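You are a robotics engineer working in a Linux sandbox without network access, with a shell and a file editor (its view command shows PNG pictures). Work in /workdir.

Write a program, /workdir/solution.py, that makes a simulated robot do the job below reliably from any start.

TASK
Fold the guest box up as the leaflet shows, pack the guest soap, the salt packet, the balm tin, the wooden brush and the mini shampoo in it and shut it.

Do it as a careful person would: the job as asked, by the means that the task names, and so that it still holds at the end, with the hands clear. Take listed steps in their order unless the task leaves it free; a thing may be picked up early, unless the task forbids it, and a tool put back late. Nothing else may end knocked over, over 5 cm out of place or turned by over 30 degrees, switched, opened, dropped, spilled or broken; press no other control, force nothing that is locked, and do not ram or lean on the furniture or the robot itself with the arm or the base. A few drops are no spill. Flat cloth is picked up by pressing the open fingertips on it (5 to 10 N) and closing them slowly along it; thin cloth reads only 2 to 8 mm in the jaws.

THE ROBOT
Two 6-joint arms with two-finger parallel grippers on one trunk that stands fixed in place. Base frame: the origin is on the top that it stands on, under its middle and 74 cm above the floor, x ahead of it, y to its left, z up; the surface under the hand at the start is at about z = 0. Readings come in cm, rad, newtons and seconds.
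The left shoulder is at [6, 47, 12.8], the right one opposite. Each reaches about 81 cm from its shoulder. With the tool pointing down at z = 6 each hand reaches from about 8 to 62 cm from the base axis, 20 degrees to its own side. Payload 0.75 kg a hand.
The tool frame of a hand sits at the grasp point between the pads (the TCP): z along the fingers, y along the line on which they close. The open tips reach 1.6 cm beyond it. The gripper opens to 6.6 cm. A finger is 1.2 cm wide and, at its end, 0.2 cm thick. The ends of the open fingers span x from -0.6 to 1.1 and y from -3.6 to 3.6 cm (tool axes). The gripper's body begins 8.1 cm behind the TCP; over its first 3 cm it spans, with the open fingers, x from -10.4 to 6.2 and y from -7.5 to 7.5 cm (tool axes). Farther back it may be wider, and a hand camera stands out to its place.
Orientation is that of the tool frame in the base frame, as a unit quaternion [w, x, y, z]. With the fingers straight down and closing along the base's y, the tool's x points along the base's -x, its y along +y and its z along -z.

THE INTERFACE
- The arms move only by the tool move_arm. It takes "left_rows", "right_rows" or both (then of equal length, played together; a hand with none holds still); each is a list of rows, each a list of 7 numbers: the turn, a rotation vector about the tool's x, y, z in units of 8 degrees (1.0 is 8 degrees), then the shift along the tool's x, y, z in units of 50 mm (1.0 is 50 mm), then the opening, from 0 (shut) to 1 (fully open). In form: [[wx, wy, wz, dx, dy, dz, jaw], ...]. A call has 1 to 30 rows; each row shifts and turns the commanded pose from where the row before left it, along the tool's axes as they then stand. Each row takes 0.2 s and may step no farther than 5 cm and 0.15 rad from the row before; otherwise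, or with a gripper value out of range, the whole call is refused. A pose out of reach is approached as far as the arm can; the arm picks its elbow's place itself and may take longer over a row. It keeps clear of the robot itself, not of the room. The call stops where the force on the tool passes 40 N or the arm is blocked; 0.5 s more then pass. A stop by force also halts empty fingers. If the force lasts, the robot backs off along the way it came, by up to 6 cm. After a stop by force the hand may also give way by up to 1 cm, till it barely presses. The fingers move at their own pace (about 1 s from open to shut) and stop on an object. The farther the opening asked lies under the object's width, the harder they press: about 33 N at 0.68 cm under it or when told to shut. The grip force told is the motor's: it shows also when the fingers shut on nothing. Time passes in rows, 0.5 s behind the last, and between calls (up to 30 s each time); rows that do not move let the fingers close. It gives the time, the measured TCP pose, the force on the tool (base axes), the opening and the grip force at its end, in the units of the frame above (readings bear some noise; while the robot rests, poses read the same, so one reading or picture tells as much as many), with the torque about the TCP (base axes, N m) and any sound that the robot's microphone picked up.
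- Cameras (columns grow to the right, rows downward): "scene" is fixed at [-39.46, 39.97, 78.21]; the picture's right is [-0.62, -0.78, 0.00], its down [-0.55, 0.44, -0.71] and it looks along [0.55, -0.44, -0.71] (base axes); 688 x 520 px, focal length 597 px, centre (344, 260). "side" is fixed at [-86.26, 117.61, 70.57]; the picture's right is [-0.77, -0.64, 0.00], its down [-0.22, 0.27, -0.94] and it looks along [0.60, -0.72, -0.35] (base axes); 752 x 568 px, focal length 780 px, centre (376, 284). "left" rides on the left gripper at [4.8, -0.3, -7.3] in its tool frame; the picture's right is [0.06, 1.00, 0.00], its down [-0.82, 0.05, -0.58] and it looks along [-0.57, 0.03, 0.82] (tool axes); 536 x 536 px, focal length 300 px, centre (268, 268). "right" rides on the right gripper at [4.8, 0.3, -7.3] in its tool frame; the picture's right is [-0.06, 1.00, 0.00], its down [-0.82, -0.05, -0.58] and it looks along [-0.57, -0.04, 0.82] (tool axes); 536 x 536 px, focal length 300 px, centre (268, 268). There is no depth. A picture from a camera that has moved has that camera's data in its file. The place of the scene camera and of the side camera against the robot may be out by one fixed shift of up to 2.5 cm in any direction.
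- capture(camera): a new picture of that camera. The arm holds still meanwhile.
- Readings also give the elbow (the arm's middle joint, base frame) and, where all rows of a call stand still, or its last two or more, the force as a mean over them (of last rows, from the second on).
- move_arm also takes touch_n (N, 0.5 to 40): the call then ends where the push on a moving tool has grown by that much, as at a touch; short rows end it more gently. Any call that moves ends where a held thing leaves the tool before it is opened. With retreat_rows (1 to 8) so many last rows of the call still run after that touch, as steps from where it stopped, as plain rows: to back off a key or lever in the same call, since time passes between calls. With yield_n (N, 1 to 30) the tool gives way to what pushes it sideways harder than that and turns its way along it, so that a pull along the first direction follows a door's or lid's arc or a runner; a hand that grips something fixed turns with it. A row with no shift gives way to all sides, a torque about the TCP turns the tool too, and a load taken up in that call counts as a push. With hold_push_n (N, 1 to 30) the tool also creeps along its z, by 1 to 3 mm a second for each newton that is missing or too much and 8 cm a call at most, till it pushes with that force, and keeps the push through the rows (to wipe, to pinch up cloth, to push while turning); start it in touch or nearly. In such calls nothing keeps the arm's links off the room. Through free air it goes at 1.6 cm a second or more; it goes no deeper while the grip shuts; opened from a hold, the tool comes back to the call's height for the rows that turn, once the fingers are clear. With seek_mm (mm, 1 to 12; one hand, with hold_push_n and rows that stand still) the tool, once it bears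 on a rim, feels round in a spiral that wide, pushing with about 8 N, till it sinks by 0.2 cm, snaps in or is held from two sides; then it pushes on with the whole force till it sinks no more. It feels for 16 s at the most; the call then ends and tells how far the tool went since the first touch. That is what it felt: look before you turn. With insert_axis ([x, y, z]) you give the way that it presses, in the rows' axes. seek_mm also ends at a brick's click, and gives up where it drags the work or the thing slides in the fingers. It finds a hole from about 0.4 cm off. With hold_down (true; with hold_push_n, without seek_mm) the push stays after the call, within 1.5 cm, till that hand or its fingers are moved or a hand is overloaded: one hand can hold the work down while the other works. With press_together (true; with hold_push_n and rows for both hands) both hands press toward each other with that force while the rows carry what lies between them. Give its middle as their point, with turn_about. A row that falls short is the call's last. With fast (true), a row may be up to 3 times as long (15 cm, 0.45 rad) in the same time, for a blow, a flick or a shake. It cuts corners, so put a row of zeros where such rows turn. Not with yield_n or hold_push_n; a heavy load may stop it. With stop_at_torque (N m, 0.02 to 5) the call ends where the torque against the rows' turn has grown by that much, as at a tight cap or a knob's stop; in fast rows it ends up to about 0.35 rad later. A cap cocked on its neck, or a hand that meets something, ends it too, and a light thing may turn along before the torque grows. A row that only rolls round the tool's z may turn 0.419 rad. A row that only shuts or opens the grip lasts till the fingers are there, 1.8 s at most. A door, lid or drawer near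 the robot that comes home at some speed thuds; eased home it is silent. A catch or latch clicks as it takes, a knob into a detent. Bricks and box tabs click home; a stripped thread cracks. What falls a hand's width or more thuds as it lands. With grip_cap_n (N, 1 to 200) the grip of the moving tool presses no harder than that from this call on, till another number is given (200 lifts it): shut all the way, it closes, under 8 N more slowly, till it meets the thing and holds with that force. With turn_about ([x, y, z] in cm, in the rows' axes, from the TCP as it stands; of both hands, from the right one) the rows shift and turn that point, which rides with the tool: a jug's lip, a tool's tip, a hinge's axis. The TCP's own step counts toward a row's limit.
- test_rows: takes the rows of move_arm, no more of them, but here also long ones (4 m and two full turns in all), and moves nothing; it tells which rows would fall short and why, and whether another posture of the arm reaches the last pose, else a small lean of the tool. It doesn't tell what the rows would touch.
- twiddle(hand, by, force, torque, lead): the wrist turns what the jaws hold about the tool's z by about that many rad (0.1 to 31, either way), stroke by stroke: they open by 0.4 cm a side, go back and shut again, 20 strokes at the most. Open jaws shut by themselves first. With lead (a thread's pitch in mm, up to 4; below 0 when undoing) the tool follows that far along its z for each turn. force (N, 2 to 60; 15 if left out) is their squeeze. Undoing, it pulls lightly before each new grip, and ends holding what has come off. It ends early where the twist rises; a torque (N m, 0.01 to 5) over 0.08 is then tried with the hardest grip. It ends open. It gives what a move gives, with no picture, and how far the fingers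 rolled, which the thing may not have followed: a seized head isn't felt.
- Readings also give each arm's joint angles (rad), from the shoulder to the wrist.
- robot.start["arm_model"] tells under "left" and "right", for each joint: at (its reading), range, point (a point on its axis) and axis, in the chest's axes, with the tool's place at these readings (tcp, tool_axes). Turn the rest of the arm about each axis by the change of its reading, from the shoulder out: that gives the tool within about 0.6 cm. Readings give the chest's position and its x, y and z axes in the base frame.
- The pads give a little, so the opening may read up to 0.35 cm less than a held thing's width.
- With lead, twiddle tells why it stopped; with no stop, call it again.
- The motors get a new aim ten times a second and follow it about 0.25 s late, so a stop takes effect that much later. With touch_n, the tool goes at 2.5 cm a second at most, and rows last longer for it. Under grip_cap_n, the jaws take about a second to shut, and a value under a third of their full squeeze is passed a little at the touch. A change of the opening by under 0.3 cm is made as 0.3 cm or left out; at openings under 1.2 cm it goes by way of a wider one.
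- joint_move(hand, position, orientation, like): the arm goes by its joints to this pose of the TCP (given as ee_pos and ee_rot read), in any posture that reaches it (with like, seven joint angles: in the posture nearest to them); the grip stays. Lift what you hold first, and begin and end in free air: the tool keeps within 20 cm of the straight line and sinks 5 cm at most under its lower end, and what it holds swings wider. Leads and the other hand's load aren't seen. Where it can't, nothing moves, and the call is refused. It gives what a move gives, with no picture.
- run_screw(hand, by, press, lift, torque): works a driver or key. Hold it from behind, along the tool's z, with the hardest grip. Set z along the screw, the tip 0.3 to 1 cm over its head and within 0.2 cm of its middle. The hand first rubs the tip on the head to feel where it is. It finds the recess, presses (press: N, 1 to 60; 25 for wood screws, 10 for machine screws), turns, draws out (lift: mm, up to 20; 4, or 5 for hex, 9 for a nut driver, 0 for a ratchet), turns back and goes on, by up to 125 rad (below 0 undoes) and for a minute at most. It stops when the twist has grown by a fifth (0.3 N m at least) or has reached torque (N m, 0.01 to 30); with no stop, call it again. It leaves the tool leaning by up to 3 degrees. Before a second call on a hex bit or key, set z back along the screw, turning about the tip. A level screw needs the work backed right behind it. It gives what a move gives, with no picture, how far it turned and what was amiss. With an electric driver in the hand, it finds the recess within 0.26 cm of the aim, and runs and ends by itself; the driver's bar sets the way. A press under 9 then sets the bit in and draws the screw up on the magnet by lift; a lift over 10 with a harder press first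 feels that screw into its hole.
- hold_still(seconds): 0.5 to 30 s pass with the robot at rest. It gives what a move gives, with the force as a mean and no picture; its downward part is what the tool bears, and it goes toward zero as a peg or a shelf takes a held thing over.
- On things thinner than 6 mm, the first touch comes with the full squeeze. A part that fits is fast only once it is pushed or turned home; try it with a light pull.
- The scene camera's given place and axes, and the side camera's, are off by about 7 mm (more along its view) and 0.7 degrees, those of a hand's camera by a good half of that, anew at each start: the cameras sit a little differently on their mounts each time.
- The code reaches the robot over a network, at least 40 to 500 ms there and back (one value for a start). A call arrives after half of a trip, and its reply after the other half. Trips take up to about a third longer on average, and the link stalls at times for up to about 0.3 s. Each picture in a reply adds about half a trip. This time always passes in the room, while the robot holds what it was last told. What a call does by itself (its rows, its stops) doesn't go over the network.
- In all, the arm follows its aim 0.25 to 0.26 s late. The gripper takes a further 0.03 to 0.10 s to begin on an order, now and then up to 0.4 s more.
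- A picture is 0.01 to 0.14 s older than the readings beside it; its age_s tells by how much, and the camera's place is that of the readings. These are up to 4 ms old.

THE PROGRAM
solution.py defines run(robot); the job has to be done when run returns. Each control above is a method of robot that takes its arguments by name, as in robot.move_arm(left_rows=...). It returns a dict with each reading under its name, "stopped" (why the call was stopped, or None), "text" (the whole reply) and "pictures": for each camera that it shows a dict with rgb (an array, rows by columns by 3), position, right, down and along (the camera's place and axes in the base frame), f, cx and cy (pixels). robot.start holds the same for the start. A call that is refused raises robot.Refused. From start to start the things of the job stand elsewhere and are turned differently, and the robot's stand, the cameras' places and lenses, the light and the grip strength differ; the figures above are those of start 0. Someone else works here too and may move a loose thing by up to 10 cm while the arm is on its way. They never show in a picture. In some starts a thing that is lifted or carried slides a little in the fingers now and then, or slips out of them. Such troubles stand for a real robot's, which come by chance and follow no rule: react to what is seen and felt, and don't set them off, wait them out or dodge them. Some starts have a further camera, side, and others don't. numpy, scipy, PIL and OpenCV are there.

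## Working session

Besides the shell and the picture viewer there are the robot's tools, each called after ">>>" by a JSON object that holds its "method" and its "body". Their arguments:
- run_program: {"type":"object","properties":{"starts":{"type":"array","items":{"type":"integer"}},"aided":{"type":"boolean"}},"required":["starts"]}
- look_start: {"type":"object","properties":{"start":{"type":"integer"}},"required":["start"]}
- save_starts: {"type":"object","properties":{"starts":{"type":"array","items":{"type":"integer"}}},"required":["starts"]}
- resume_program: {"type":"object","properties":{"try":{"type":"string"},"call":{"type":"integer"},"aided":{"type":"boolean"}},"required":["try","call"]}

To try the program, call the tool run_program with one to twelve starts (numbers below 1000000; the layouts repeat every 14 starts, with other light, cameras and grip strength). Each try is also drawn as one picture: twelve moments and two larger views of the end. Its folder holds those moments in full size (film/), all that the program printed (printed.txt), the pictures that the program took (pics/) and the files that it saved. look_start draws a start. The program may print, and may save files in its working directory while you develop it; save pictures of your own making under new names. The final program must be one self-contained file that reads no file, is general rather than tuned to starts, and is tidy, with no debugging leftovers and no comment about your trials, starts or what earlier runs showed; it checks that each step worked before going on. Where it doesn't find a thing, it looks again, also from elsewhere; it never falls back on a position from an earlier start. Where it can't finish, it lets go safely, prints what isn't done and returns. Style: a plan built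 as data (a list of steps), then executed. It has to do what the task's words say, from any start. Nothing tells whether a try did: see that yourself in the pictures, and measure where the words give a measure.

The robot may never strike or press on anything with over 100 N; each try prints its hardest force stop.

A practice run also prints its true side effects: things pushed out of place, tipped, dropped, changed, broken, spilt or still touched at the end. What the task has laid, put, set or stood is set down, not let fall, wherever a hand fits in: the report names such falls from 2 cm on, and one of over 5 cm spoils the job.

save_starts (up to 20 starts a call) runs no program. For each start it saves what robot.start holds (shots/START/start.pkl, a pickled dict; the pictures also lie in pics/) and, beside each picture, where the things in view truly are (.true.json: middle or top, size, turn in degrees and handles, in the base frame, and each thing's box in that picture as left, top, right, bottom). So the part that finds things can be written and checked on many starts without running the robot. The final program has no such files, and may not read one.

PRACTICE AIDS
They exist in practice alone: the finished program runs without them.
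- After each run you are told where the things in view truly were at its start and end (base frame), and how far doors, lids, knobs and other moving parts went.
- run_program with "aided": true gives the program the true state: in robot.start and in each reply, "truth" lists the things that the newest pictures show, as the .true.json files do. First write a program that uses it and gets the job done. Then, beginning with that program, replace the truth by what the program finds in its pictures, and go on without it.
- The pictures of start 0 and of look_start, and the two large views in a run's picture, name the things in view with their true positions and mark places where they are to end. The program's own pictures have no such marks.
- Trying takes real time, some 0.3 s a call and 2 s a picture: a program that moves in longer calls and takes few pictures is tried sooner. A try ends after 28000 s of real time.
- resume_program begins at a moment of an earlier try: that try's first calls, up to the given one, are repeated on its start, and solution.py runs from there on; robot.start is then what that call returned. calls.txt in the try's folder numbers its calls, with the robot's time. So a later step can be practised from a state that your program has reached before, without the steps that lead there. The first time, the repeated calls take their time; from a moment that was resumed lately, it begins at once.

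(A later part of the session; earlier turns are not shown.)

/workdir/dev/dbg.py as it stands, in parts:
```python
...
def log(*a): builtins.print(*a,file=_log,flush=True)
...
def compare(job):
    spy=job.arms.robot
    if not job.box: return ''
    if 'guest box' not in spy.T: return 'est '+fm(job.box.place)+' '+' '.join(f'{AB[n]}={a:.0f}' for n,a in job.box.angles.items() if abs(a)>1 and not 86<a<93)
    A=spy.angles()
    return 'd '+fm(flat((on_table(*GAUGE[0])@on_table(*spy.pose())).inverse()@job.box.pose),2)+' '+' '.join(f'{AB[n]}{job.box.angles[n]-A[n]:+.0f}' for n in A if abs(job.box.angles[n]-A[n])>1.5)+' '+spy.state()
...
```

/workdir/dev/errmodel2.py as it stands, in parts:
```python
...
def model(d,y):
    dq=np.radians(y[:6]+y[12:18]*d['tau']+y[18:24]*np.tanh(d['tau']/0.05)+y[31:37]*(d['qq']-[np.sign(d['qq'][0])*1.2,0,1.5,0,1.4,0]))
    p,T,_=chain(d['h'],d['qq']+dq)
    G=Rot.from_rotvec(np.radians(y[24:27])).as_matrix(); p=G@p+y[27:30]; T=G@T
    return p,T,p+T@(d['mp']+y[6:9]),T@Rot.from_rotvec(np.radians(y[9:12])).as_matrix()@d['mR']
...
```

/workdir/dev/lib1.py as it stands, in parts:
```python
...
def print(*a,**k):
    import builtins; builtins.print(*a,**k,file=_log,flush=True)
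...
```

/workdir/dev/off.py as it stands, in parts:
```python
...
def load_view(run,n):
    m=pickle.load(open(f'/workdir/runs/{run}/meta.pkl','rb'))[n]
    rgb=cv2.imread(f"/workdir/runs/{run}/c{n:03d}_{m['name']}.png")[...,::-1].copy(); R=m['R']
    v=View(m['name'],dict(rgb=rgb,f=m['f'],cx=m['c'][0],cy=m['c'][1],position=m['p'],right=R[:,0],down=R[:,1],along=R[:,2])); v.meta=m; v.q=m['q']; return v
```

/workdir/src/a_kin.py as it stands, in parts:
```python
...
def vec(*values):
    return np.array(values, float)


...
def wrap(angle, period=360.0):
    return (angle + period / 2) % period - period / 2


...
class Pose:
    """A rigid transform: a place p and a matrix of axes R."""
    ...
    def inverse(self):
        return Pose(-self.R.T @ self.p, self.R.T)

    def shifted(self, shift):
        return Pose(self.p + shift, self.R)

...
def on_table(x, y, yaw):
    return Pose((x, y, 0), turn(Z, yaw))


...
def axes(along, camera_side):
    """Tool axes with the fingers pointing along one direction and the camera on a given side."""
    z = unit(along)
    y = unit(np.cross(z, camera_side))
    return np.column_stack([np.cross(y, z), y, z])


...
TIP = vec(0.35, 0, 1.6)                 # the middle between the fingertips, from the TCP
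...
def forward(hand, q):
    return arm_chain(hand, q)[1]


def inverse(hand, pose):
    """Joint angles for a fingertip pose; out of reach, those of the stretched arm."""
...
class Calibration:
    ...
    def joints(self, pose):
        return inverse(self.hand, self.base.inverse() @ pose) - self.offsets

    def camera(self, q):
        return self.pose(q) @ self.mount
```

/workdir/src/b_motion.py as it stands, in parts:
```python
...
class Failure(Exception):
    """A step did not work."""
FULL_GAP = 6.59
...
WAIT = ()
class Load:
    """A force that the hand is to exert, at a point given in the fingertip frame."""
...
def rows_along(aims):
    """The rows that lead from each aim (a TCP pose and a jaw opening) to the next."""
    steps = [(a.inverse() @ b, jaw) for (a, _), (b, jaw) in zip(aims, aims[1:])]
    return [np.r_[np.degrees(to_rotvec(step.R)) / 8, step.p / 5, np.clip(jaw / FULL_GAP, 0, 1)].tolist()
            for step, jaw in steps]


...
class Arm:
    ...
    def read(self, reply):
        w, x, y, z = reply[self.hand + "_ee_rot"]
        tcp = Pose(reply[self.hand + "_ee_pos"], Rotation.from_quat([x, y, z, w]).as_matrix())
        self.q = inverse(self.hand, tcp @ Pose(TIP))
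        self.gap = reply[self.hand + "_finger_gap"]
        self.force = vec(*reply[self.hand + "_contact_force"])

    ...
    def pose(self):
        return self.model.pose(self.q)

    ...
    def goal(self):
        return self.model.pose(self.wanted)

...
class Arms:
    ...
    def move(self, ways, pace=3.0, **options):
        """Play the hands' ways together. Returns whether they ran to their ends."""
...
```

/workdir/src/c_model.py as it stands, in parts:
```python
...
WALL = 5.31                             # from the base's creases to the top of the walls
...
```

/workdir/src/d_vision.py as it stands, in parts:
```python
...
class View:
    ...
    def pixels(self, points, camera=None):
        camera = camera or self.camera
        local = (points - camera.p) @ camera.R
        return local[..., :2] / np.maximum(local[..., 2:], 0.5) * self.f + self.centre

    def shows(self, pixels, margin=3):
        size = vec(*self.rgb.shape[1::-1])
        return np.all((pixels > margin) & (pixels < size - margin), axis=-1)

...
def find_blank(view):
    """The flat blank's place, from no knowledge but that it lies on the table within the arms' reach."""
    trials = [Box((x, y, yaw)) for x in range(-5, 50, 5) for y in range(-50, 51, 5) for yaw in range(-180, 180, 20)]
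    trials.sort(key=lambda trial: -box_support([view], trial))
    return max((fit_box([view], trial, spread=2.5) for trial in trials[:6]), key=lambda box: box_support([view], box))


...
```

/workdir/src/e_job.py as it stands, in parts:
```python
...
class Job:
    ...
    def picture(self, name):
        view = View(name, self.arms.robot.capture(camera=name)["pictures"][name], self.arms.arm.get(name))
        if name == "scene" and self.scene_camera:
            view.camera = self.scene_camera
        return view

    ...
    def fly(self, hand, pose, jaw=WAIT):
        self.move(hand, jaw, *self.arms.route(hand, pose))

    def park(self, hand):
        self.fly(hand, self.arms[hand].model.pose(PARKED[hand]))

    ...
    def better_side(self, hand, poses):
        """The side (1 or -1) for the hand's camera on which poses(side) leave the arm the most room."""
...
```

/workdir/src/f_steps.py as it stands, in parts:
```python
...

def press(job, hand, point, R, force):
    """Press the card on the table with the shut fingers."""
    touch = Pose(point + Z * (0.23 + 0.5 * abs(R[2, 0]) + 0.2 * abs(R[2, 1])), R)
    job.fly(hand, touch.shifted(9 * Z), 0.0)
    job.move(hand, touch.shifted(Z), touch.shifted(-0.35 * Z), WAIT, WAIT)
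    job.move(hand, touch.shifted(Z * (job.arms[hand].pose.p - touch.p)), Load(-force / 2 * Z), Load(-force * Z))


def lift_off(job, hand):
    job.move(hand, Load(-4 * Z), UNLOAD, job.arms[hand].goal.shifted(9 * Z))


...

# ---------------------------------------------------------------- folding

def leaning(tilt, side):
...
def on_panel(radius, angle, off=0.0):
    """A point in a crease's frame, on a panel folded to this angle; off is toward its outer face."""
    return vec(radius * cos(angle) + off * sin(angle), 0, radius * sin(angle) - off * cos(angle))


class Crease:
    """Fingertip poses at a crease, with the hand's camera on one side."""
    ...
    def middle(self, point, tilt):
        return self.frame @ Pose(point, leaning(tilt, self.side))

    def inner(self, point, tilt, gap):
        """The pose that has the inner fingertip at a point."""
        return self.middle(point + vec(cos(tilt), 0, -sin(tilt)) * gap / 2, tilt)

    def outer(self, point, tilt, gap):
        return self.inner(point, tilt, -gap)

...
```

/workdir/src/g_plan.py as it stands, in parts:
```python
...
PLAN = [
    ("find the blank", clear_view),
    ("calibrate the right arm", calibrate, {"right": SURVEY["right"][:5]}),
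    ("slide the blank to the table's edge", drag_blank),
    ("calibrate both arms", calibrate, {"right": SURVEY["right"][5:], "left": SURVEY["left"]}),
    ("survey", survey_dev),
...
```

```bash
cd /workdir && for s in 6 10 11; do echo == $s; cut -c1-170 runs/092_start$s/log.txt | tail -n +8; done
```

```text
== 6
5 #79 238s fold up the first side wal: d 0.02 -0.20 -0.35  | 0.6 -22.3 -7.8 LS=79
6 #85 255s tow the blank back onto th: d 0.01 -0.10 -0.33  | 3.7 -20.2 5.2 
  #86 r at 2.5 0.0 9.3 err -0.3 0.0 -0.1 F 2 3 -1 gap 6.58 0 | 3.7 -20.2 5.2 
  #87 r at 2.6 -0.0 0.2 err -0.3 -0.0 0.1 F 0 -3 17 gap 6.54 0 | 3.7 -20.2 5.2 
  #88 r at 2.0 0.1 -0.1 err 0.0 0.1 0.2 F 2 1 3 gap 6.57 0 | 3.6 -20.2 5.3 
  #89 r at 1.7 -0.1 -0.1 err -0.3 -0.2 -0.0 F 8 -1 25 gap 6.33 14 | 3.3 -20.3 4.7 
  #90 r at -0.0 -0.3 1.8 err -0.5 -0.4 -0.4 F 6 -1 20 gap 4.59 0 | 2.0 -20.4 3.5 RS=16
  #91 r at 1.3 -0.0 9.5 err -0.3 -0.1 -0.1 F 0 -0 -2 gap 6.59 0 | 1.5 -20.3 3.8 
  #92 r at -2.3 0.5 16.0 err -0.0 -0.1 0.1 F -0 -4 -2 gap 6.59 0 | 1.5 -20.3 3.8 
   prise d -0.03 -0.10 0.01 RS-12 | 1.5 -20.3 3.8 
  #95 r at 2.6 -0.1 9.4 err -0.2 -0.1 -0.0 F 1 3 -0 gap 6.59 0 | 1.5 -20.3 3.8 
  #96 r at 2.6 -0.1 0.2 err -0.2 -0.1 0.1 F -1 -1 15 gap 6.54 0 | 1.5 -20.3 3.8 
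  #97 r at 2.0 0.1 -0.1 err 0.1 0.1 0.2 F 3 1 4 gap 6.56 0 | 1.5 -20.3 3.6 
  #98 r at 1.8 0.0 -0.1 err -0.3 -0.0 0.0 F 9 2 35 gap 6.34 15 | 1.5 -20.3 3.8 
  #99 r at 0.3 -0.3 1.8 err -0.2 -0.3 -0.4 F 8 -4 20 gap 4.67 11 | 0.1 -20.5 2.4 RS=64
  #100 r at 1.4 0.0 9.5 err -0.3 -0.0 -0.1 F -0 -0 -2 gap 6.57 0 | 0.1 -20.5 2.4 RS=32
  #101 r at -2.3 -0.5 15.9 err -0.2 -0.1 -0.0 F 1 -3 -2 gap 6.57 0 | 0.1 -20.5 2.4 
7 #103 308s start the other side wall: d -0.04 -0.31 0.18 RS+3 | 0.1 -20.5 2.4 
   stand 156 d 0.10 -0.18 0.04 RBE+8 RFE+8 | -1.6 -20.3 0.3 RBE=-8 RFE=-8 RS=86
8 #111 342s stand the right wall up: d 0.10 -0.18 0.04 RBE+8 RFE+8 | -1.6 -20.3 0.3 
   stand 156 d 0.09 -0.12 -0.20 LBE+12 LFE+12 RBE+8 RFE+8 | -0.8 -19.9 2.3 LBE=-12 LFE=-12 LS=88
9 #119 370s stand the left wall up: d 0.09 -0.12 -0.20 LBE+12 LFE+12 RBE+8 RFE+8 | -0.8 -19.9 2.3 
10 #122 382s hold the blank down: d 0.10 -0.12 -0.15 LBE+12 LFE+12 | -0.8 -19.9 2.2 
   ear 156 d 0.06 -0.01 0.41 RFE+8 | -0.8 -19.9 2.1 RBE=90
11 #130 411s fold the right back ear in: d 0.06 -0.01 0.41 RFE+8 | -0.8 -19.9 2.1 
   ear 156 d 0.24 -0.01 -0.38 LFE+12 | -1.2 -19.8 1.8 LBE=92
12 #139 452s fold the left back ear in: d 0.24 -0.01 -0.38 LFE+12 | -1.2 -19.8 1.8 
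   ear 150 d 0.13 -0.08 0.07 LS-2 | -1.5 -19.8 0.9 LFE=88
13 #147 482s fold the left front ear in: d 0.13 -0.08 0.07 LS-2 | -1.5 -19.8 0.9 
   ear 150 d 0.07 -0.01 -0.24 RFE+2 | -1.4 -19.7 1.1 RFE=90
14 #155 515s fold the right front ear i: d 0.07 -0.01 -0.24 RFE+2 | -1.4 -19.7 1.1 
15 #157 524s let go of the blank: d 0.08 -0.00 -0.28 RFE+2 | -1.4 -19.7 1.1 
16 #164 544s tow the box out: d 0.01 -0.13 0.25 RFE+2 | 14.2 -16.9 13.4 
17 #168 558s hold the base down: d 0.02 -0.05 0.40 RFE+2 | 14.2 -17.0 13.2 
  #169 r at 9.8 -0.3 9.3 err -0.2 -0.3 -0.1 F -1 2 -0 gap 3.98 0 | 14.2 -17.0 13.2 
   !! #170 ['stopped in row 9 (right hand): the force on the tool passed its limit at 44 N (the readings are from after the stop); the commanded pose is now the measured 
  #170 r at 9.7 -0.2 0.1 err 0.0 0.0 0.0 F 3 -0 9 gap 4.01 1 | 14.2 -17.0 13.2 
FAIL 18 raise the front wall #170 the right arm was stopped | 14.2 -17.0 13.2 
== 10
5 #79 218s fold up the first side wal: d 0.11 -0.29 -0.22  | 1.0 -22.3 -7.5 LS=78
6 #85 234s tow the blank back onto th: d -0.01 -0.20 -0.26  | 3.9 -20.5 4.3 
  #86 r at 2.8 -0.0 9.5 err -0.0 -0.0 0.1 F 1 3 0 gap 6.58 0 | 3.9 -20.5 4.3 
  #87 r at 3.0 -0.0 0.2 err 0.1 -0.0 0.1 F 1 -4 17 gap 6.55 0 | 3.9 -20.5 4.3 
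  #88 r at 2.2 0.1 -0.1 err 0.3 0.1 0.2 F 4 1 4 gap 6.55 0 | 3.8 -20.5 4.4 
  #89 r at 2.0 -0.0 -0.1 err -0.2 -0.2 0.0 F 7 -1 29 gap 6.32 13 | 3.7 -20.5 4.1 
  #90 r at 0.3 -0.2 1.8 err -0.4 -0.3 -0.4 F 4 3 18 gap 4.49 0 | 3.2 -20.6 3.5 RS=17
  #91 r at 1.8 -0.0 9.4 err -0.1 -0.2 -0.2 F -0 -1 -2 gap 6.58 0 | 2.7 -20.4 4.1 LS=77
  #92 r at -2.2 0.5 15.8 err 0.1 -0.0 -0.1 F -0 -4 -1 gap 6.58 0 | 2.7 -20.4 4.1 
   prise d 0.07 -0.26 -0.31 RS-10 | 2.7 -20.4 4.1 
  #95 r at 2.8 -0.0 9.4 err -0.0 -0.0 -0.0 F 1 3 0 gap 6.58 0 | 2.7 -20.4 4.1 
  #96 r at 2.9 -0.1 0.2 err 0.1 -0.1 0.1 F -1 -2 18 gap 6.55 0 | 2.7 -20.4 4.1 
  #97 r at 2.1 0.0 -0.1 err 0.2 0.0 0.2 F 3 2 4 gap 6.55 0 | 2.6 -20.4 4.0 
  #98 r at 1.8 0.0 -0.1 err -0.3 -0.0 0.0 F 7 0 32 gap 5.94 15 | 2.6 -20.4 4.1 
  #99 r at 0.6 -0.2 1.9 err -0.1 -0.3 -0.2 F 8 -3 21 gap 4.67 9 | 1.6 -20.5 2.8 RS=65
  #100 r at 1.6 -0.0 9.5 err -0.1 -0.1 -0.1 F 1 -0 -2 gap 6.55 0 | 1.6 -20.5 2.9 RS=32
  #101 r at -2.4 -0.4 15.8 err -0.2 0.0 -0.1 F 1 -3 -1 gap 6.55 0 | 1.6 -20.5 2.9 
7 #103 282s start the other side wall: d 0.01 -0.30 -0.46 RS+2 | 1.6 -20.5 2.9 
   stand 156 d 0.08 -0.24 -0.30 RBE+10 RFE+10 | 0.3 -20.1 0.0 RBE=-10 RFE=-10 RS=86
8 #111 314s stand the right wall up: d 0.08 -0.24 -0.30 RBE+10 RFE+10 | 0.3 -20.1 0.0 
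   stand 156 d 0.06 -0.15 0.16 LBE+12 LFE+12 RBE+10 RFE+10 RS+2 | 1.4 -19.8 1.2 LBE=-12 LFE=-12 LS=88
9 #119 341s stand the left wall up: d 0.06 -0.15 0.16 LBE+12 LFE+12 RBE+10 RFE+10 RS+2 | 1.4 -19.8 1.2 
10 #122 350s hold the blank down: d 0.07 -0.15 0.20 LBE+12 LFE+12 | 1.4 -19.8 1.2 
   ear 156 d 0.04 -0.13 0.22 RFE+10 | 1.6 -19.8 1.7 RBE=91
11 #130 378s fold the right back ear in: d 0.04 -0.13 0.22 RFE+10 | 1.6 -19.8 1.7 
   ear 156 d 0.10 -0.07 -0.32 LFE+12 | 1.7 -19.8 1.7 LBE=90
12 #139 417s fold the left back ear in: d 0.10 -0.07 -0.32 LFE+12 | 1.7 -19.8 1.7 
   ear 150 d 0.07 -0.11 -0.33 LFE+2 | 1.4 -19.8 1.2 LFE=88
13 #147 446s fold the left front ear in: d 0.07 -0.11 -0.33 LFE+2 | 1.4 -19.8 1.2 
   ear 150 d 0.05 -0.19 -0.40 RFE+3 | 1.7 -19.8 1.7 RFE=89
14 #155 478s fold the right front ear i: d 0.05 -0.19 -0.40 RFE+3 | 1.7 -19.8 1.7 
15 #157 485s let go of the blank: d 0.05 -0.18 -0.49 LFE+2 RFE+3 | 1.7 -19.8 1.8 
16 #164 504s tow the box out: d 0.00 -0.24 0.06 LFE+2 RFE+3 | 14.1 -17.1 11.8 
17 #168 517s hold the base down: d 0.00 -0.14 0.03 LFE+2 RFE+3 | 14.1 -17.2 11.8 
  #169 r at 9.9 0.0 9.3 err -0.0 0.0 -0.0 F -1 3 1 gap 3.97 0 | 14.1 -17.2 12.0 
  #170 r at 8.9 0.1 0.2 err -0.1 0.1 0.3 F 10 -5 6 gap 4.12 4 | 14.1 -17.2 12.0 
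  #171 r at 8.0 0.0 3.1 err 0.4 0.0 0.2 F 17 3 7 gap 4.23 8 | 14.1 -17.1 11.7 IW=18 WT=14
  #172 r at 6.2 0.1 4.1 err 0.3 0.1 0.1 F 8 0 4 gap 4.09 3 | 14.1 -17.1 11.9 FW=6 IW=29
   !! #173 ["right hand out of reach, approached as far as the arm can: row 1 (row 1: the arm would meet the robot's body; short by 0.4 cm and 0.0 rad)"]
  #173 r at 7.3 -0.1 4.2 err 0.0 0.0 0.0 F -0 4 -2 gap 2.03 1 | 14.1 -17.1 11.9 FW=16 IW=19 WT=9
FAIL 18 raise the front wall #173 the right arm was stopped | 14.1 -17.1 11.9 
== 11
5 #80 221s fold up the first side wal: d -0.20 -0.18 -0.09 LS+2 | -1.3 -25.1 -26.0 LS=78
6 #86 237s tow the blank back onto th: d -0.16 -0.09 -0.05 LS+2 | 3.1 -20.5 5.2 
  #87 r at 2.7 -0.2 9.5 err -0.1 -0.2 0.1 F 1 3 1 gap 6.6 0 | 3.1 -20.5 5.2 
  #88 r at 3.0 -0.1 0.3 err 0.2 -0.1 0.3 F -1 -3 15 gap 6.54 0 | 3.1 -20.5 5.2 
  #89 r at 2.3 0.1 0.1 err 0.4 0.1 0.4 F 5 1 6 gap 6.54 0 | 3.0 -20.5 5.2 
  #90 r at 2.1 -0.1 0.1 err -0.1 -0.2 -0.0 F 5 -3 31 gap 6.39 14 | 3.0 -20.5 5.2 
  #91 r at 0.5 -0.3 1.9 err -0.5 -0.3 -0.6 F 3 4 16 gap 4.25 0 | 2.2 -20.6 4.1 RS=13
  #92 r at 1.9 0.2 9.9 err -0.1 0.1 0.1 F 0 0 -2 gap 6.54 0 | 1.6 -20.4 4.4 
  #93 r at -2.2 0.6 16.1 err -0.0 0.0 0.2 F 0 -2 -1 gap 6.54 0 | 1.6 -20.4 4.4 
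   prise d -0.03 -0.01 -0.14 LS+2 RS-7 | 1.6 -20.4 4.4 
  #96 r at 2.8 0.0 9.5 err -0.0 0.0 0.2 F 1 2 -0 gap 6.54 0 | 1.6 -20.4 4.4 
  #97 r at 2.8 0.0 0.4 err 0.0 0.0 0.3 F -1 -4 21 gap 6.48 0 | 1.6 -20.4 4.4 
  #98 r at 2.2 0.2 0.1 err 0.3 0.2 0.4 F 4 2 6 gap 6.51 0 | 1.5 -20.3 4.6 
  #99 r at 1.9 -0.1 0.1 err -0.2 -0.2 -0.0 F 8 1 24 gap 6.2 13 | 1.6 -20.4 4.4 
  #100 r at 0.6 -0.3 2.1 err -0.1 -0.4 -0.3 F 4 -6 21 gap 4.77 13 | 0.5 -20.5 3.2 RS=61
  #101 r at 1.6 0.1 9.7 err -0.2 -0.0 -0.1 F -0 1 -2 gap 6.57 0 | 0.5 -20.4 3.2 RS=30
  #102 r at -2.1 -0.4 15.9 err -0.0 0.0 -0.0 F -0 -3 -2 gap 6.57 0 | 0.5 -20.4 3.2 
7 #104 285s start the other side wall: d -0.24 -0.17 0.04 LS+3 RS-6 | 0.5 -20.4 3.2 
   stand 156 d -0.12 -0.22 -0.10 LS+3 RBE+10 RFE+10 | -1.0 -20.2 0.9 LS=77 RBE=-10 RFE=-10 RS=86
   stand 157.17508926672485 d -0.12 0.03 -0.17 LS+3 RBE+13 RFE+13 | -2.2 -20.1 -0.8 RBE=-13 RFE=-13 RS=88
8 #120 342s stand the right wall up: d -0.12 0.03 -0.17 LS+3 RBE+13 RFE+13 | -2.2 -20.1 -0.8 
   stand 156 d 0.05 -0.01 -0.10 LBE+3 LFE+3 RBE+13 RFE+13 | -0.9 -20.0 -0.2 LBE=-3 LFE=-3 LS=85
   stand 159.12573910937982 d 0.08 -0.08 0.22 LBE+11 LFE+11 RBE+13 RFE+13 | 0.7 -19.7 1.1 LBE=-11 LFE=-11 LS=88
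9 #136 394s stand the left wall up: d 0.08 -0.08 0.22 LBE+11 LFE+11 RBE+13 RFE+13 | 0.7 -19.7 1.1 
10 #139 404s hold the blank down: d 0.06 -0.09 0.14 LBE+11 LFE+11 | 0.7 -19.7 1.2 
   ear 156 d -0.04 -0.10 0.44 LBE+11 RFE+13 | 1.3 -19.8 2.0 RBE=90
11 #147 432s fold the right back ear in: d -0.04 -0.10 0.44 LBE+11 RFE+13 | 1.3 -19.8 2.0 
   ear 156 d 0.08 0.07 -0.11 LFE+11 | 1.2 -19.9 2.1 LBE=90
12 #156 470s fold the left back ear in: d 0.08 0.07 -0.11 LFE+11 | 1.2 -19.9 2.1 
   ear 150 d 0.08 -0.05 -0.48  | 1.1 -19.8 2.1 LFE=89
13 #164 499s fold the left front ear in: d 0.08 -0.05 -0.48  | 1.1 -19.8 2.1 
   ear 150 d 0.03 -0.05 0.00  | 1.4 -19.9 2.1 RFE=89
14 #172 530s fold the right front ear i: d 0.03 -0.05 0.00  | 1.4 -19.9 2.1 
15 #174 537s let go of the blank: d 0.03 -0.04 -0.33  | 1.4 -19.9 2.5 
16 #181 556s tow the box out: d -0.04 -0.08 0.36  | 13.4 -17.0 13.3 
17 #185 569s hold the base down: d -0.04 0.04 0.21  | 13.4 -17.2 13.5 
  #186 r at 10.1 -0.2 9.3 err 0.2 -0.2 -0.0 F -0 2 1 gap 4.0 0 | 13.4 -17.2 13.5 
   !! #187 ['stopped in row 6 (right hand): the force on the tool passed its limit at 49 N (the readings are from after the stop); the commanded pose is now the measured 
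  #187 r at 9.9 -0.1 0.3 err 0.0 0.0 0.0 F 0 -5 16 gap 3.97 0 | 13.4 -17.2 13.5 
FAIL 18 raise the front wall #187 the right arm was stopped | 13.4 -17.2 13.5 
```

```bash
cd /workdir && mkdir -p old/src3 && cp src/*.py old/src3/ && python3 - <<'E'
import re
s=open('src/f_steps.py').read()
s=s.replace('''def press(job, hand, point, R, force):
    """Press the card on the table with the shut fingers."""
    touch = Pose(point + Z * (0.23 + 0.5 * abs(R[2, 0]) + 0.2 * abs(R[2, 1])), R)
    job.fly(hand, touch.shifted(9 * Z), 0.0)
    job.move(hand, touch.shifted(Z), touch.shifted(-0.35 * Z), WAIT, WAIT)
    job.move(hand, touch.shifted(Z * (job.arms[hand].pose.p - touch.p)), Load(-force / 2 * Z), Load(-force * Z))
''','''def touch_down(job, hand, pose):
    """Lower the hand by steps till it is held up. Gives how far above the pose that is."""
    arm = job.arms[hand]
    job.move(hand, pose.shifted(1.5 * Z), pose.shifted(0.7 * Z), WAIT)
    free = arm.force[2]
    for height in np.arange(0.3, -1, -0.2):
        job.move(hand, pose.shifted(height * Z), WAIT)
        if arm.force[2] > free + 5 or (arm.pose.p - arm.goal.p)[2] > 0.3:
            return (arm.pose.p - pose.p)[2]
    raise Failure(f"the {hand} hand does not feel the table")


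def press(job, hand, point, R, force, jaw=0.0):
    """Press the card on the table with the fingertips."""
    touch = Pose(point + Z * (0.23 + 0.5 * abs(R[2, 0]) + 0.2 * abs(R[2, 1])), R)
    job.fly(hand, touch.shifted(9 * Z), jaw)
    job.move(hand, touch.shifted(Z * touch_down(job, hand, touch)), Load(-force / 2 * Z), Load(-force * Z))
''')
s=s.replace('''# ---------------------------------------------------------------- folding
''','''def turn_blank(job, goal=vec(2, -22, 168), force=16):
    """Turn the flat blank round under both fingertips, its lid passing behind."""
    for _ in range(4):
        start = vec(*job.box.place[:2], wrap(job.box.place[2] - 90) + 90)
        if abs(start[2] - goal[2]) < 14:
            return
        places = [on_table(*place) for place in np.linspace(start, goal, 30)]
        side = job.better_side("right", lambda side: [place @ Pose(R=axes(-Z, side * Y)) for place in places])
        press(job, "right", places[0].p, places[0].R @ axes(-Z, side * Y), force, FULL_GAP)
        grip = places[0].inverse() @ job.arms["right"].goal
        job.move("right", *(place @ grip for place in places[:15]), WAIT)
        job.move("right", *(place @ grip for place in places[15:]), WAIT)
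        lift_off(job, "right")
        job.park("right")
        job.box = find_blank(job.picture("scene"))
        log("   turn", compare(job))
    raise Failure("the blank does not turn")


# ---------------------------------------------------------------- folding
''')
open('src/f_steps.py','w').write(s)
E
dev/mk 092_start3 5 --last 6 --loud 5,6 -x <<'E'
PLAN[5:5]=[("turn",turn_blank),("drag",drag_blank)]
E
```

```text
resume 092_start3 call 68
```

>>> {"method": "resume_program", "body": {"try": "092_start3", "call": 68, "aided": true}}

```text
start 3: the program ran to its end; ended at 210 s after 10 calls; force stops 1, the hardest at 40 N; side effects: none; picture: runs/093_start3/film.png
truly, at the start (base frame, cm): guest box middle [13.0, -17.2, 0.2], turned 10.0 degrees; guest soap middle [29.5, -39.2, 1.1], turned -18.0 degrees; guest box inside top [13.0, -17.0, 0.3], turned 10.0 degrees; salt packet middle [21.0, 25.8, 1.1], turned -44.0 degrees; balm tin middle [28.0, -47.7, 1.0], turned -97.0 degrees; wooden brush middle [9.6, 29.0, 1.1], turned -165.0 degrees; mini shampoo middle [20.7, 35.8, 1.1], turned -94.0 degrees; guest box leaflet middle [42.9, -9.6, 13.3], turned -96.0 degrees; guest box right back ear middle [23.1, -3.4, 0.2], turned to 0.0 degrees (shut 90.0, open 0.0); guest box right lid wing middle [20.0, 7.9, 0.2], turned to 0.0 degrees (shut 90.0, open 0.0); guest box right side middle [25.1, -15.0, 0.2], turned to 0.0 degrees (shut 90.0, open 0.0); guest box back wall middle [10.9, -5.5, 0.2], turned to -0.0 degrees (shut 90.0, open 0.0); guest box lid middle [8.9, 5.6, 0.2], turned to 0.0 degrees (shut 90.0, open 0.0); guest box right front ear middle [27.2, -26.6, 0.2], turned to -0.0 degrees (shut 90.0, open 0.0); bath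 salts jar middle [55.0, -54.0, 5.5], turned -90.0 degrees; guest box lid flap middle [7.0, 16.3, 0.2], turned to 0.0 degrees (shut 90.0, open 0.0)
truly, at the end (base frame, cm): guest box middle [3.9, -18.6, 0.2], turned 12.0 degrees; guest soap middle [29.5, -39.2, 1.1], turned -18.0 degrees; guest box inside top [3.9, -18.5, 0.3], turned 12.0 degrees; salt packet middle [21.0, 25.8, 1.1], turned -44.0 degrees; balm tin middle [28.0, -47.7, 1.0], turned -97.0 degrees; wooden brush middle [9.6, 29.0, 1.1], turned -165.0 degrees; mini shampoo middle [20.7, 35.8, 1.1], turned -94.0 degrees; guest box front wall middle [6.4, -30.2, 0.2], turned to 0.0 degrees (shut 90.0, open 0.0); guest box left side middle [-8.1, -21.3, 0.2], turned to 0.3 degrees (shut 90.0, open 0.0); guest box wall top middle [7.1, -33.1, 0.2], turned to 0.0 degrees (shut 90.0, open 0.0); guest box left front ear middle [-5.6, -32.7, 0.2], turned to 0.1 degrees (shut 90.0, open 0.0); guest box inner wall middle [7.7, -36.0, 0.2], turned to 0.0 degrees (shut 90.0, open 0.0); guest box right side middle [16.0, -16.0, 0.2], turned to 0.3 degrees (shut 90.0, open 0.0); guest box back wall middle [1.4, -7.1, 0.2], turned to 0.0 degrees (shut 90.0, open 0.0); guest box right front ear middle [18.4, -27.5, 0.2], turned to 0.1 degrees (shut 90.0, open 0.0); guest box left back ear middle [-10.6, -9.8, 0.2], turned to 0.3 degrees (shut 90.0, open 0.0)
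truly, parts that move: guest box right back ear turns from 90 (shut) to 0 (open) degrees: 0 at the start, 0 to 0.3 on the way, 0.3 at the end; guest box right lid wing turns from 90 (shut) to 0 (open) degrees: 0 at the start, 0 to 0 on the way, 0 at the end; guest box right side turns from 90 (shut) to 0 (open) degrees: 0 at the start, 0 to 0.3 on the way, 0.3 at the end; guest box back wall turns from 90 (shut) to 0 (open) degrees: -0 at the start, -0 to -0 on the way, 0 at the end; guest box lid turns from 90 (shut) to 0 (open) degrees: 0 at the start, 0 to 0 on the way, 0 at the end; guest box right front ear turns from 90 (shut) to 0 (open) degrees: -0 at the start, -0 to 0.1 on the way, 0.1 at the end; guest box lid flap turns from 90 (shut) to 0 (open) degrees: 0 at the start, 0 to 0 on the way, 0 at the end; guest box inner wall turns from 90 (shut) to 0 (open) degrees: -0 at the start, -0 to -0 on the way, 0 at the end
```

```bash
cd /workdir && dev/lg
```

```text
runs/093_start3/
  #71 r at 0.8 -19.4 9.2 err -0.1 -0.1 0.0 F -0 0 1 gap 6.59 0 | 1.5 -19.1 8.7 
  #72 r at 0.7 -19.5 1.0 err -0.1 -0.1 0.1 F -0 0 2 gap 6.59 0 | 1.5 -19.1 8.7 
  #73 r at 0.8 -19.4 0.6 err -0.1 -0.1 0.0 F -1 0 1 gap 6.59 0 | 1.5 -19.1 8.7 
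  #74 r at 0.8 -19.4 0.4 err -0.1 -0.1 0.1 F -0 0 1 gap 6.59 0 | 1.5 -19.1 8.7 
  #75 r at 0.8 -19.4 0.2 err -0.1 -0.1 0.1 F -0 1 8 gap 6.59 0 | 1.5 -19.1 8.7 
  #76 r at 0.8 -19.5 0.2 err -0.1 -0.2 -0.0 F -0 -0 11 gap 6.57 0 | 1.5 -19.1 8.9 
  #77 r at 1.1 -20.7 0.2 err -0.3 -0.1 -0.0 F -6 6 15 gap 6.55 0 | 2.0 -19.4 9.7 
   !! #78 ['stopped in row 16 (right hand): the force on the tool passed its limit at 40 N (the readings are from after the stop); the commanded pose is now the measured one']
  #78 r at 1.6 -22.3 0.2 err 0.0 0.0 0.0 F 0 1 2 gap 6.59 0 | 3.9 -18.6 12.3 
FAIL 5 turn #78 the right arm was stopped | 3.9 -18.6 12.3 
```

```bash
cd /workdir && python3 - <<'E'
s=open('src/f_steps.py').read()
a=s.index('def turn_blank'); b=s.index('# ---------------------------------------------------------------- folding')
s=s[:a]+s[b:]
open('src/f_steps.py','w').write(s)
E
dev/mk 092_start10 18 --last 18 -x <<'E'
def probe(job):
    crease=Crease(job.box.crease("front"),-1); arm=job.arms['right']
    job.fly("right",crease.outer(vec(11.9,0,9),10,4),4.0)
    def pinch(front, bent, tilt=30, radius=3.4):
        point = on_panel(WALL, front) + on_panel(0.67, front + bent / 2) + on_panel(radius, front + bent)
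        return crease.middle(point, min(tilt, 90 - front - bent))
    C={'tip0':crease.outer(vec(11.9,0,0),10,4),'tip30':crease.outer(vec(7.6,0,3),30,4),'p30':pinch(10,46),'p25':pinch(10,46,25),'p20':pinch(10,46,20),'roll':crease.inner(vec(7.5,0,6),25,2.6),'roll12':crease.inner(vec(7.5,0,12),25,2.6)}
    for n,P in C.items():
        out=[]
        for d in (-X,-Y):
            aims=[(arm.aim,4.0)]+[(forward('right',arm.model.joints(P.shifted(d*s)))@Pose(-TIP),2.0) for s in np.arange(-3,7,0.5)]
            t=job.arms.robot.test_rows(right_rows=rows_along(aims))['text']
            m=re.search(r'rows? (\d+)',t); out.append((int(m.group(1))-1)*0.5-3 if m else None)
        log(n,out,t[:100])
PLAN[18]=("probe",probe)
E
```

```text
resume 092_start10 call 168
```

>>> {"method": "resume_program", "body": {"try": "092_start10", "call": 168, "aided": true}}

```text
start 10: the program ran to its end; ended at 524 s after 17 calls; force stops 0; side effects: guest box is still touched; picture: runs/094_start10/film.png
truly, at the start (base frame, cm): guest box middle [5.6, -17.5, 0.2], turned -6.0 degrees; guest soap middle [30.8, -55.2, 1.1], turned -41.0 degrees; guest box inside top [5.6, -17.3, 0.3], turned -6.0 degrees; salt packet middle [25.9, 19.2, 1.1], turned -172.0 degrees; balm tin middle [31.1, -41.9, 1.0], turned -118.0 degrees; wooden brush middle [12.1, 26.1, 1.1], turned 29.0 degrees; mini shampoo middle [32.6, 28.1, 1.1], turned 141.0 degrees; pocket tissue pack middle [54.0, 37.0, 5.3], turned -98.0 degrees; guest box right front ear middle [16.6, -30.5, 0.2], turned to -0.0 degrees (shut 90.0, open 0.0); guest box leaflet middle [39.3, -14.6, 13.3], turned -81.0 degrees; guest box right side middle [17.8, -18.8, 0.2], turned to 0.0 degrees (shut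 90.0, open 0.0); guest box inner wall middle [3.8, -35.1, 0.2], turned to -0.0 degrees (shut 90.0, open 0.0); guest box wall top middle [4.1, -32.2, 0.2], turned to -0.0 degrees (shut 90.0, open 0.0); guest box front wall middle [4.4, -29.2, 0.2], turned to -0.0 degrees (shut 90.0, open 0.0); bath salts jar middle [55.0, -54.0, 5.5], turned -90.0 degrees; guest box right back ear middle [19.1, -7.1, 0.2], turned to 0.0 degrees (shut 90.0, open 0.0)
truly, at the end (base frame, cm): guest box middle [14.1, -17.2, 0.2], turned 12.0 degrees; guest soap middle [30.8, -55.2, 1.1], turned -41.0 degrees; salt packet middle [25.9, 19.2, 1.1], turned -172.0 degrees; balm tin middle [31.1, -41.9, 1.0], turned -118.0 degrees; wooden brush middle [12.1, 26.1, 1.1], turned 29.0 degrees; mini shampoo middle [32.6, 28.1, 1.1], turned 141.0 degrees; guest box back wall middle [11.7, -5.6, 0.2], turned to 0.1 degrees (shut 90.0, open 0.0); guest box left back ear middle [5.6, -10.0, 2.9], turned to 90.4 degrees (shut 90.0, open 0.0); guest box right back ear middle [19.0, -7.2, 3.0], turned to 90.5 degrees (shut 90.0, open 0.0); guest box left side middle [4.6, -19.2, 2.8], turned to 87.8 degrees (shut 90.0, open 0.0); guest box inner wall middle [17.7, -34.6, 0.2], turned to -0.0 degrees (shut 90.0, open 0.0); guest box right side middle [23.7, -15.2, 2.8], turned to 86.3 degrees (shut 90.0, open 0.0); guest box wall top middle [17.1, -31.7, 0.2], turned to 0.0 degrees (shut 90.0, open 0.0); guest box front wall middle [16.5, -28.8, 0.2], turned to 0.5 degrees (shut 90.0, open 0.0); guest box right front ear middle [22.7, -24.5, 3.0], turned to 88.7 degrees (shut 90.0, open 0.0); guest box left front ear middle [9.2, -27.4, 2.9], turned to 88.0 degrees (shut 90.0, open 0.0)
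truly, parts that move: guest box right front ear turns from 90 (shut) to 0 (open) degrees: -0 at the start, -25.7 to 150.9 on the way, 88.7 at the end; guest box right side turns from 90 (shut) to 0 (open) degrees: 0 at the start, 0 to 147.3 on the way, 86.3 at the end; guest box inner wall turns from 90 (shut) to 0 (open) degrees: -0 at the start, -0 to -0 on the way, -0 at the end; guest box wall top turns from 90 (shut) to 0 (open) degrees: -0 at the start, -0.1 to -0 on the way, 0 at the end; guest box front wall turns from 90 (shut) to 0 (open) degrees: -0 at the start, -0 to 1.1 on the way, 0.5 at the end; guest box right back ear turns from 90 (shut) to 0 (open) degrees: 0 at the start, -26 to 153.8 on the way, 90.5 at the end; guest box lid flap turns from 90 (shut) to 0 (open) degrees: 0 at the start, -0.1 to 1.2 on the way, 0 at the end; guest box back wall turns from 90 (shut) to 0 (open) degrees: -0 at the start, -2.3 to 0.3 on the way, 0.1 at the end
```

```bash
cd /workdir && dev/lg
```

```text
runs/094_start10/
tip0 [1.0, 2.5] right hand would fall short: row 12, 13, 14, 15, 16, 17, 18, 19, 20 (row 12: the arm would meet the 
tip30 [1.5, 1.5] right hand would fall short: row 10, 11, 12, 13, 14, 15, 16, 17, 18, 19, 20 (row 10: the arm would m
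p30 [0.5, 1.0] right hand would fall short: row 9, 10, 11, 12, 13, 14, 15, 16, 17, 18, 19, 20 (row 9: the arm would
p25 [1.0, 1.5] right hand would fall short: row 10, 11, 12, 13, 14, 15, 16, 17, 18, 19, 20 (row 10: the arm would m
p20 [1.5, 2.5] right hand would fall short: row 12, 13, 14, 15, 16, 17, 18, 19, 20 (row 12: the arm would meet the 
roll [1.5, 5.0] right hand would fall short: row 17, 18, 19, 20 (row 17: the arm would meet the robot's body; short 
roll12 [None, None] every row is in reach
18 #185 522s probe: d 0.00 -0.14 0.03 LFE+2 RFE+3 | 14.1 -17.2 11.8 LBE=90 LFE=88 LS=88 RBE=90 RFE=89 RS=86
```

```bash
cd /workdir && cat dev/off.py dev/env.py dev/mont.py; ls runs/092_start3/ | head -40 | tr '\n' ' '; python3 - <<'E'
import pickle
M=pickle.load(open('runs/092_start3/meta.pkl','rb'))
for n in M:
    if 40<n<70: print(n,M[n]['name'],M[n]['p'].round(0),[k for k in M[n]['T'] if 'guest box' not in k])
for k,t in M[66 if 66 in M else max(M)]['all'].items():
    if 'guest box' not in k: print(t)
E
```

```text
exec(open('/workdir/dev/env.py').read())
import os; os.chdir('/workdir/tmp'); exec(open('/workdir/dev/dbg.py').read()); os.chdir('/workdir')
log=print
Arms.move=_move
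class Dummy:
    def __init__(s): s.start=pickle.load(open('/workdir/shots/0/start.pkl','rb')); s.T={}; s.n=0
def offline(run,step):
    """A job whose moves are only planned."""
    job=Job(Dummy()); Arms.anchor=lambda s,h,aim=None:None; Arms.rest=lambda s,t:None
    d=pickle.loads(pickle.load(open(f'/workdir/runs/{run}/states.pkl','rb'))[step]); restore(job,d); job.arms.robot.T=d['T']
    for A in job.arms.arm.values(): A.q=A.wanted
    def move(s,ways,pace=3.0,**k):
        for h,w in ways.items():
            A=s[h]; tr=A.track(w,pace); c=[s.clearance(h,q) for q,_,_ in tr]
            for st in tr: A.aims_to(*st)
            A.q=A.wanted; A.gap=max(A.jaw,0.2); Q=np.array([q for q,_,_ in tr])
            if min(c)<0.5 or SHOW: print('  ',h,len(tr),'to',A.goal.p,'clear %.1f'%min(c),'joint margin %.2f'%min((Q-JOINT_LOW).min(),(JOINT_HIGH-Q).min()))
        return True
    Arms.move=move
    return job
SHOW=1
def load_view(run,n):
    m=pickle.load(open(f'/workdir/runs/{run}/meta.pkl','rb'))[n]
    rgb=cv2.imread(f"/workdir/runs/{run}/c{n:03d}_{m['name']}.png")[...,::-1].copy(); R=m['R']
    v=View(m['name'],dict(rgb=rgb,f=m['f'],cx=m['c'][0],cy=m['c'][1],position=m['p'],right=R[:,0],down=R[:,1],along=R[:,2])); v.meta=m; v.q=m['q']; return v
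import glob,pickle,sys,json
for _f in sorted(glob.glob('/workdir/src/*.py')): exec(open(_f).read())
np.set_printoptions(precision=2,suppress=True,linewidth=220)
import sys,glob
from PIL import Image, ImageDraw
def mont(files,out,cols=3,scale=1.0):
    ims=[Image.open(f).convert('RGB') for f in files]
    ims=[im.resize((int(im.width*scale),int(im.height*scale)),Image.LANCZOS) for im in ims]
    w=max(i.width for i in ims);h=max(i.height for i in ims)
    cols=min(cols,len(ims))
    W=Image.new('RGB',(w*cols,h*((len(ims)+cols-1)//cols)))
    d=ImageDraw.Draw(W)
    for j,im in enumerate(ims):
        W.paste(im,(w*(j%cols),h*(j//cols)))
        d.rectangle([w*(j%cols),h*(j//cols),w*(j%cols)+130,h*(j//cols)+12],fill='black')
        d.text((w*(j%cols)+2,h*(j//cols)),files[j].split('/')[-1],fill='yellow')
    W.save(out)
if __name__=='__main__':
    mont(sys.argv[4:],sys.argv[1],int(sys.argv[2]),float(sys.argv[3]))
c005_scene.png c007_right.png c009_right.png c011_right.png c013_right.png c016_right.png c019_scene.png c026_scene.png c028_right.png c031_right.png c033_right.png c036_left.png c038_left.png c040_left.png c043_left.png c046_left.png c048_scene.png c050_left.png c052_left.png c054_left.png c056_left.png c058_left.png c061_right.png c063_right.png c065_right.png c067_right.png c070_right.png c071_scene.png c078_right.png c079_scene.png c084_right.png c085_scene.png calls.txt film film.png log.txt meta.pkl pics printed.txt solution.py 43 left [15. -6. 24.] ['wooden brush', 'salt packet', 'guest soap', 'balm tin', 'mini shampoo']
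46 left [ 6. 22. 25.] ['wooden brush', 'salt packet', 'guest soap', 'balm tin', 'mini shampoo']
48 scene [-26.  60.  69.] ['wooden brush', 'salt packet', 'guest soap', 'balm tin', 'mini shampoo']
50 left [16. 25. 39.] ['wooden brush', 'salt packet', 'guest soap', 'balm tin', 'mini shampoo']
52 left [32. 36. 37.] ['pocket tissue pack', 'wooden brush', 'salt packet', 'guest soap', 'balm tin', 'mini shampoo']
54 left [23. 25. 21.] ['pocket tissue pack', 'wooden brush', 'salt packet', 'guest soap', 'balm tin', 'mini shampoo']
56 left [12. 28. 23.] ['wooden brush', 'salt packet', 'guest soap', 'balm tin', 'mini shampoo']
58 left [21. 33. 23.] ['wooden brush', 'salt packet', 'guest soap', 'balm tin', 'mini shampoo']
61 right [ 16. -25.  40.] ['wooden brush', 'salt packet', 'guest soap', 'balm tin', 'mini shampoo']
63 right [ 32. -36.  38.] ['bath salts jar', 'wooden brush', 'salt packet', 'guest soap', 'balm tin', 'mini shampoo', 'bubble bath bottle']
65 right [ 28. -37.  24.] ['bath salts jar', 'wooden brush', 'salt packet', 'guest soap', 'balm tin', 'mini shampoo', 'bubble bath bottle']
67 right [ 27. -45.  24.] ['bath salts jar', 'wooden brush', 'salt packet', 'guest soap', 'balm tin', 'mini shampoo', 'bubble bath bottle']
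{'name': 'guest soap', 'centre': [29.5, -39.2, 1.1], 'size': [7.5, 5.0, 2.2], 'yaw': -18.0, 'tilt': 0, 'foot_top_z': [0.0, 2.2]}
{'name': 'salt packet', 'centre': [21.0, 25.8, 1.1], 'size': [6.0, 4.2, 2.2], 'yaw': -44.0, 'tilt': 0, 'foot_top_z': [0.0, 2.2]}
{'name': 'balm tin', 'centre': [28.0, -47.7, 1.0], 'size': [5.0, 5.0, 2.0], 'yaw': -97.0, 'tilt': 0, 'foot_top_z': [0.0, 2.0]}
{'name': 'wooden brush', 'centre': [9.6, 29.0, 1.1], 'size': [8.2, 3.0, 2.2], 'yaw': -165.0, 'tilt': 0, 'foot_top_z': [0.0, 2.2]}
{'name': 'mini shampoo', 'centre': [20.7, 35.8, 1.1], 'size': [8.6, 3.4, 2.1], 'yaw': -94.0, 'tilt': 0, 'foot_top_z': [0.0, 2.1]}
{'name': 'bath salts jar', 'centre': [55.0, -54.0, 5.5], 'size': [8.0, 7.8, 11.0], 'yaw': -90.0, 'tilt': 0, 'foot_top_z': [0.0, 11.0]}
{'name': 'bubble bath bottle', 'centre': [56.0, -64.0, 11.5], 'size': [8.4, 5.2, 23.0], 'yaw': -104.0, 'tilt': 0, 'foot_top_z': [0.0, 23.0]}
{'name': 'pocket tissue pack', 'centre': [54.0, 37.0, 5.3], 'size': [5.5, 2.6, 10.5], 'yaw': -98.0, 'tilt': 0, 'foot_top_z': [0.0, 10.5]}
```

```bash
cd /workdir && r=runs/092_start3 && python3 dev/mont.py tmp/m.png 3 0.9 $r/c050_left.png $r/c052_left.png $r/c056_left.png $r/c061_right.png $r/c063_right.png $r/c067_right.png
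```

```text
(no output)
```

View /workdir/tmp/m.png

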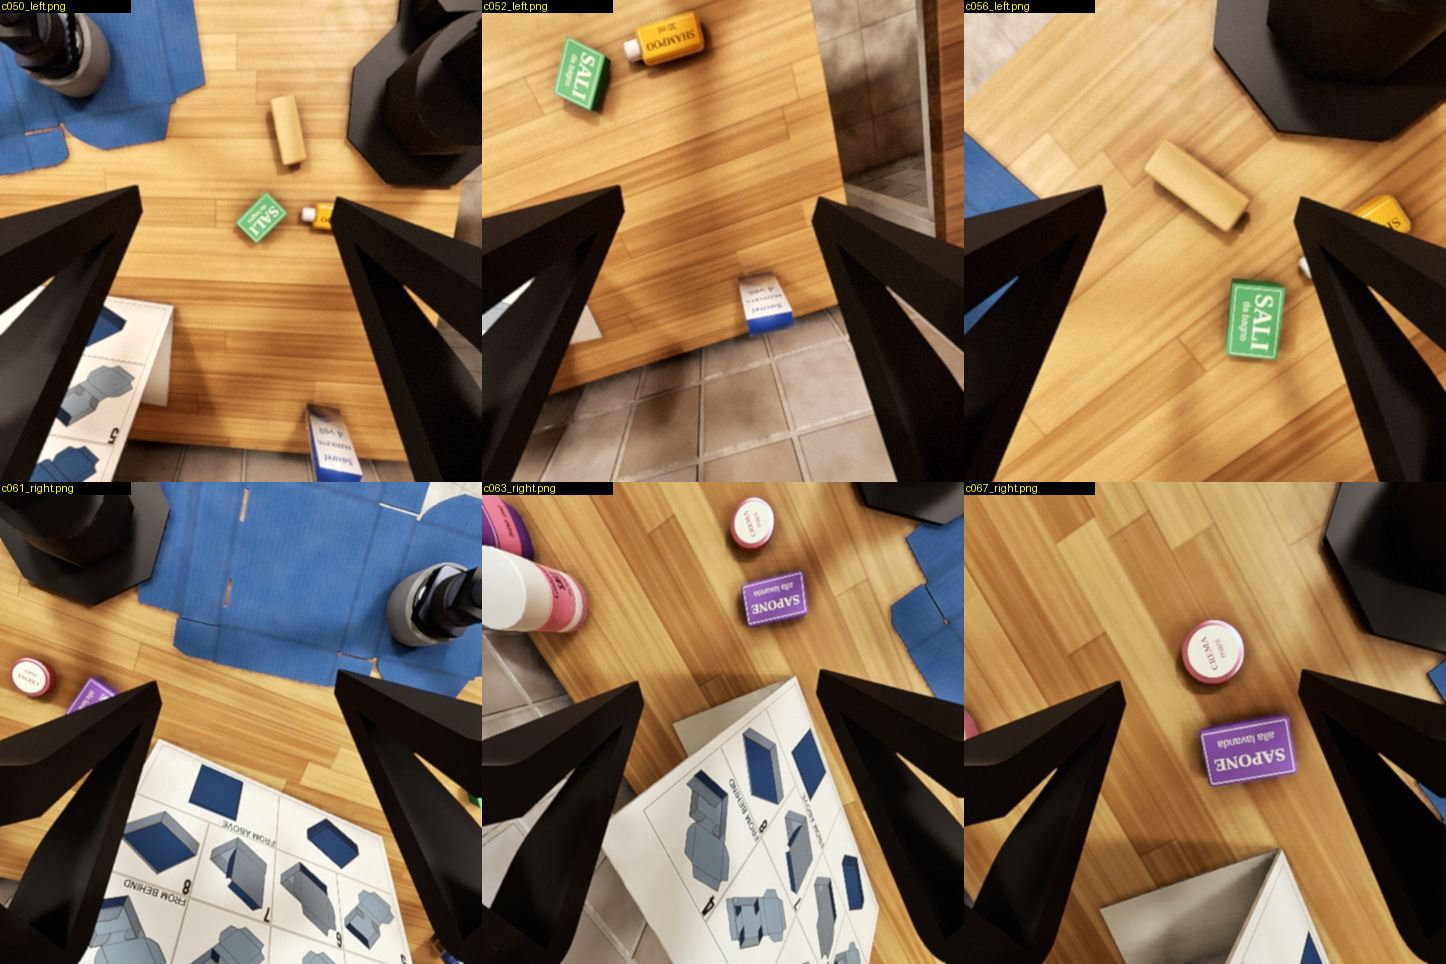

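```bash
cd /workdir && cat > tmp/crops.py <<'E'
exec(open('/workdir/dev/off.py').read())
name=sys.argv[1]
rows=[]
for run in ['092_start1','092_start3','092_start4','092_start6','092_start10','092_start11']:
    M=pickle.load(open(f'runs/{run}/meta.pkl','rb')); row=[]
    ns=[n for n in M if name in M[n]['T'] and M[n]['G'].any()]
    sc=[n for n in ns if M[n]['name']=='scene']; hs=[n for n in ns if M[n]['name']!='scene']
    for n in sc[1:2]+sc[-1:]+[n for n in hs[::-1] if M[n]['name']=='left']:
        v=load_view(run,n); c=on_table(*v.meta['G'])@vec(*v.meta['T'][name]['centre']); px=v.pixels(c)
        if not v.shows(px,20): continue
        s=v.f/((c-v.camera.p)@v.camera.R[:,2])*14
        A=np.array([[160/s,0,80-px[0]*160/s],[0,160/s,80-px[1]*160/s]])
        row.append(cv2.warpAffine(v.rgb,A,(160,160),flags=cv2.INTER_CUBIC))
    row=row[:8]; rows.append(np.hstack(row+[np.zeros((160,160,3),np.uint8)]*(8-len(row))))
cv2.imwrite('tmp/m.png',np.vstack(rows)[...,::-1])
E
python3 tmp/crops.py 'wooden brush'
```

```text
(no output)
```

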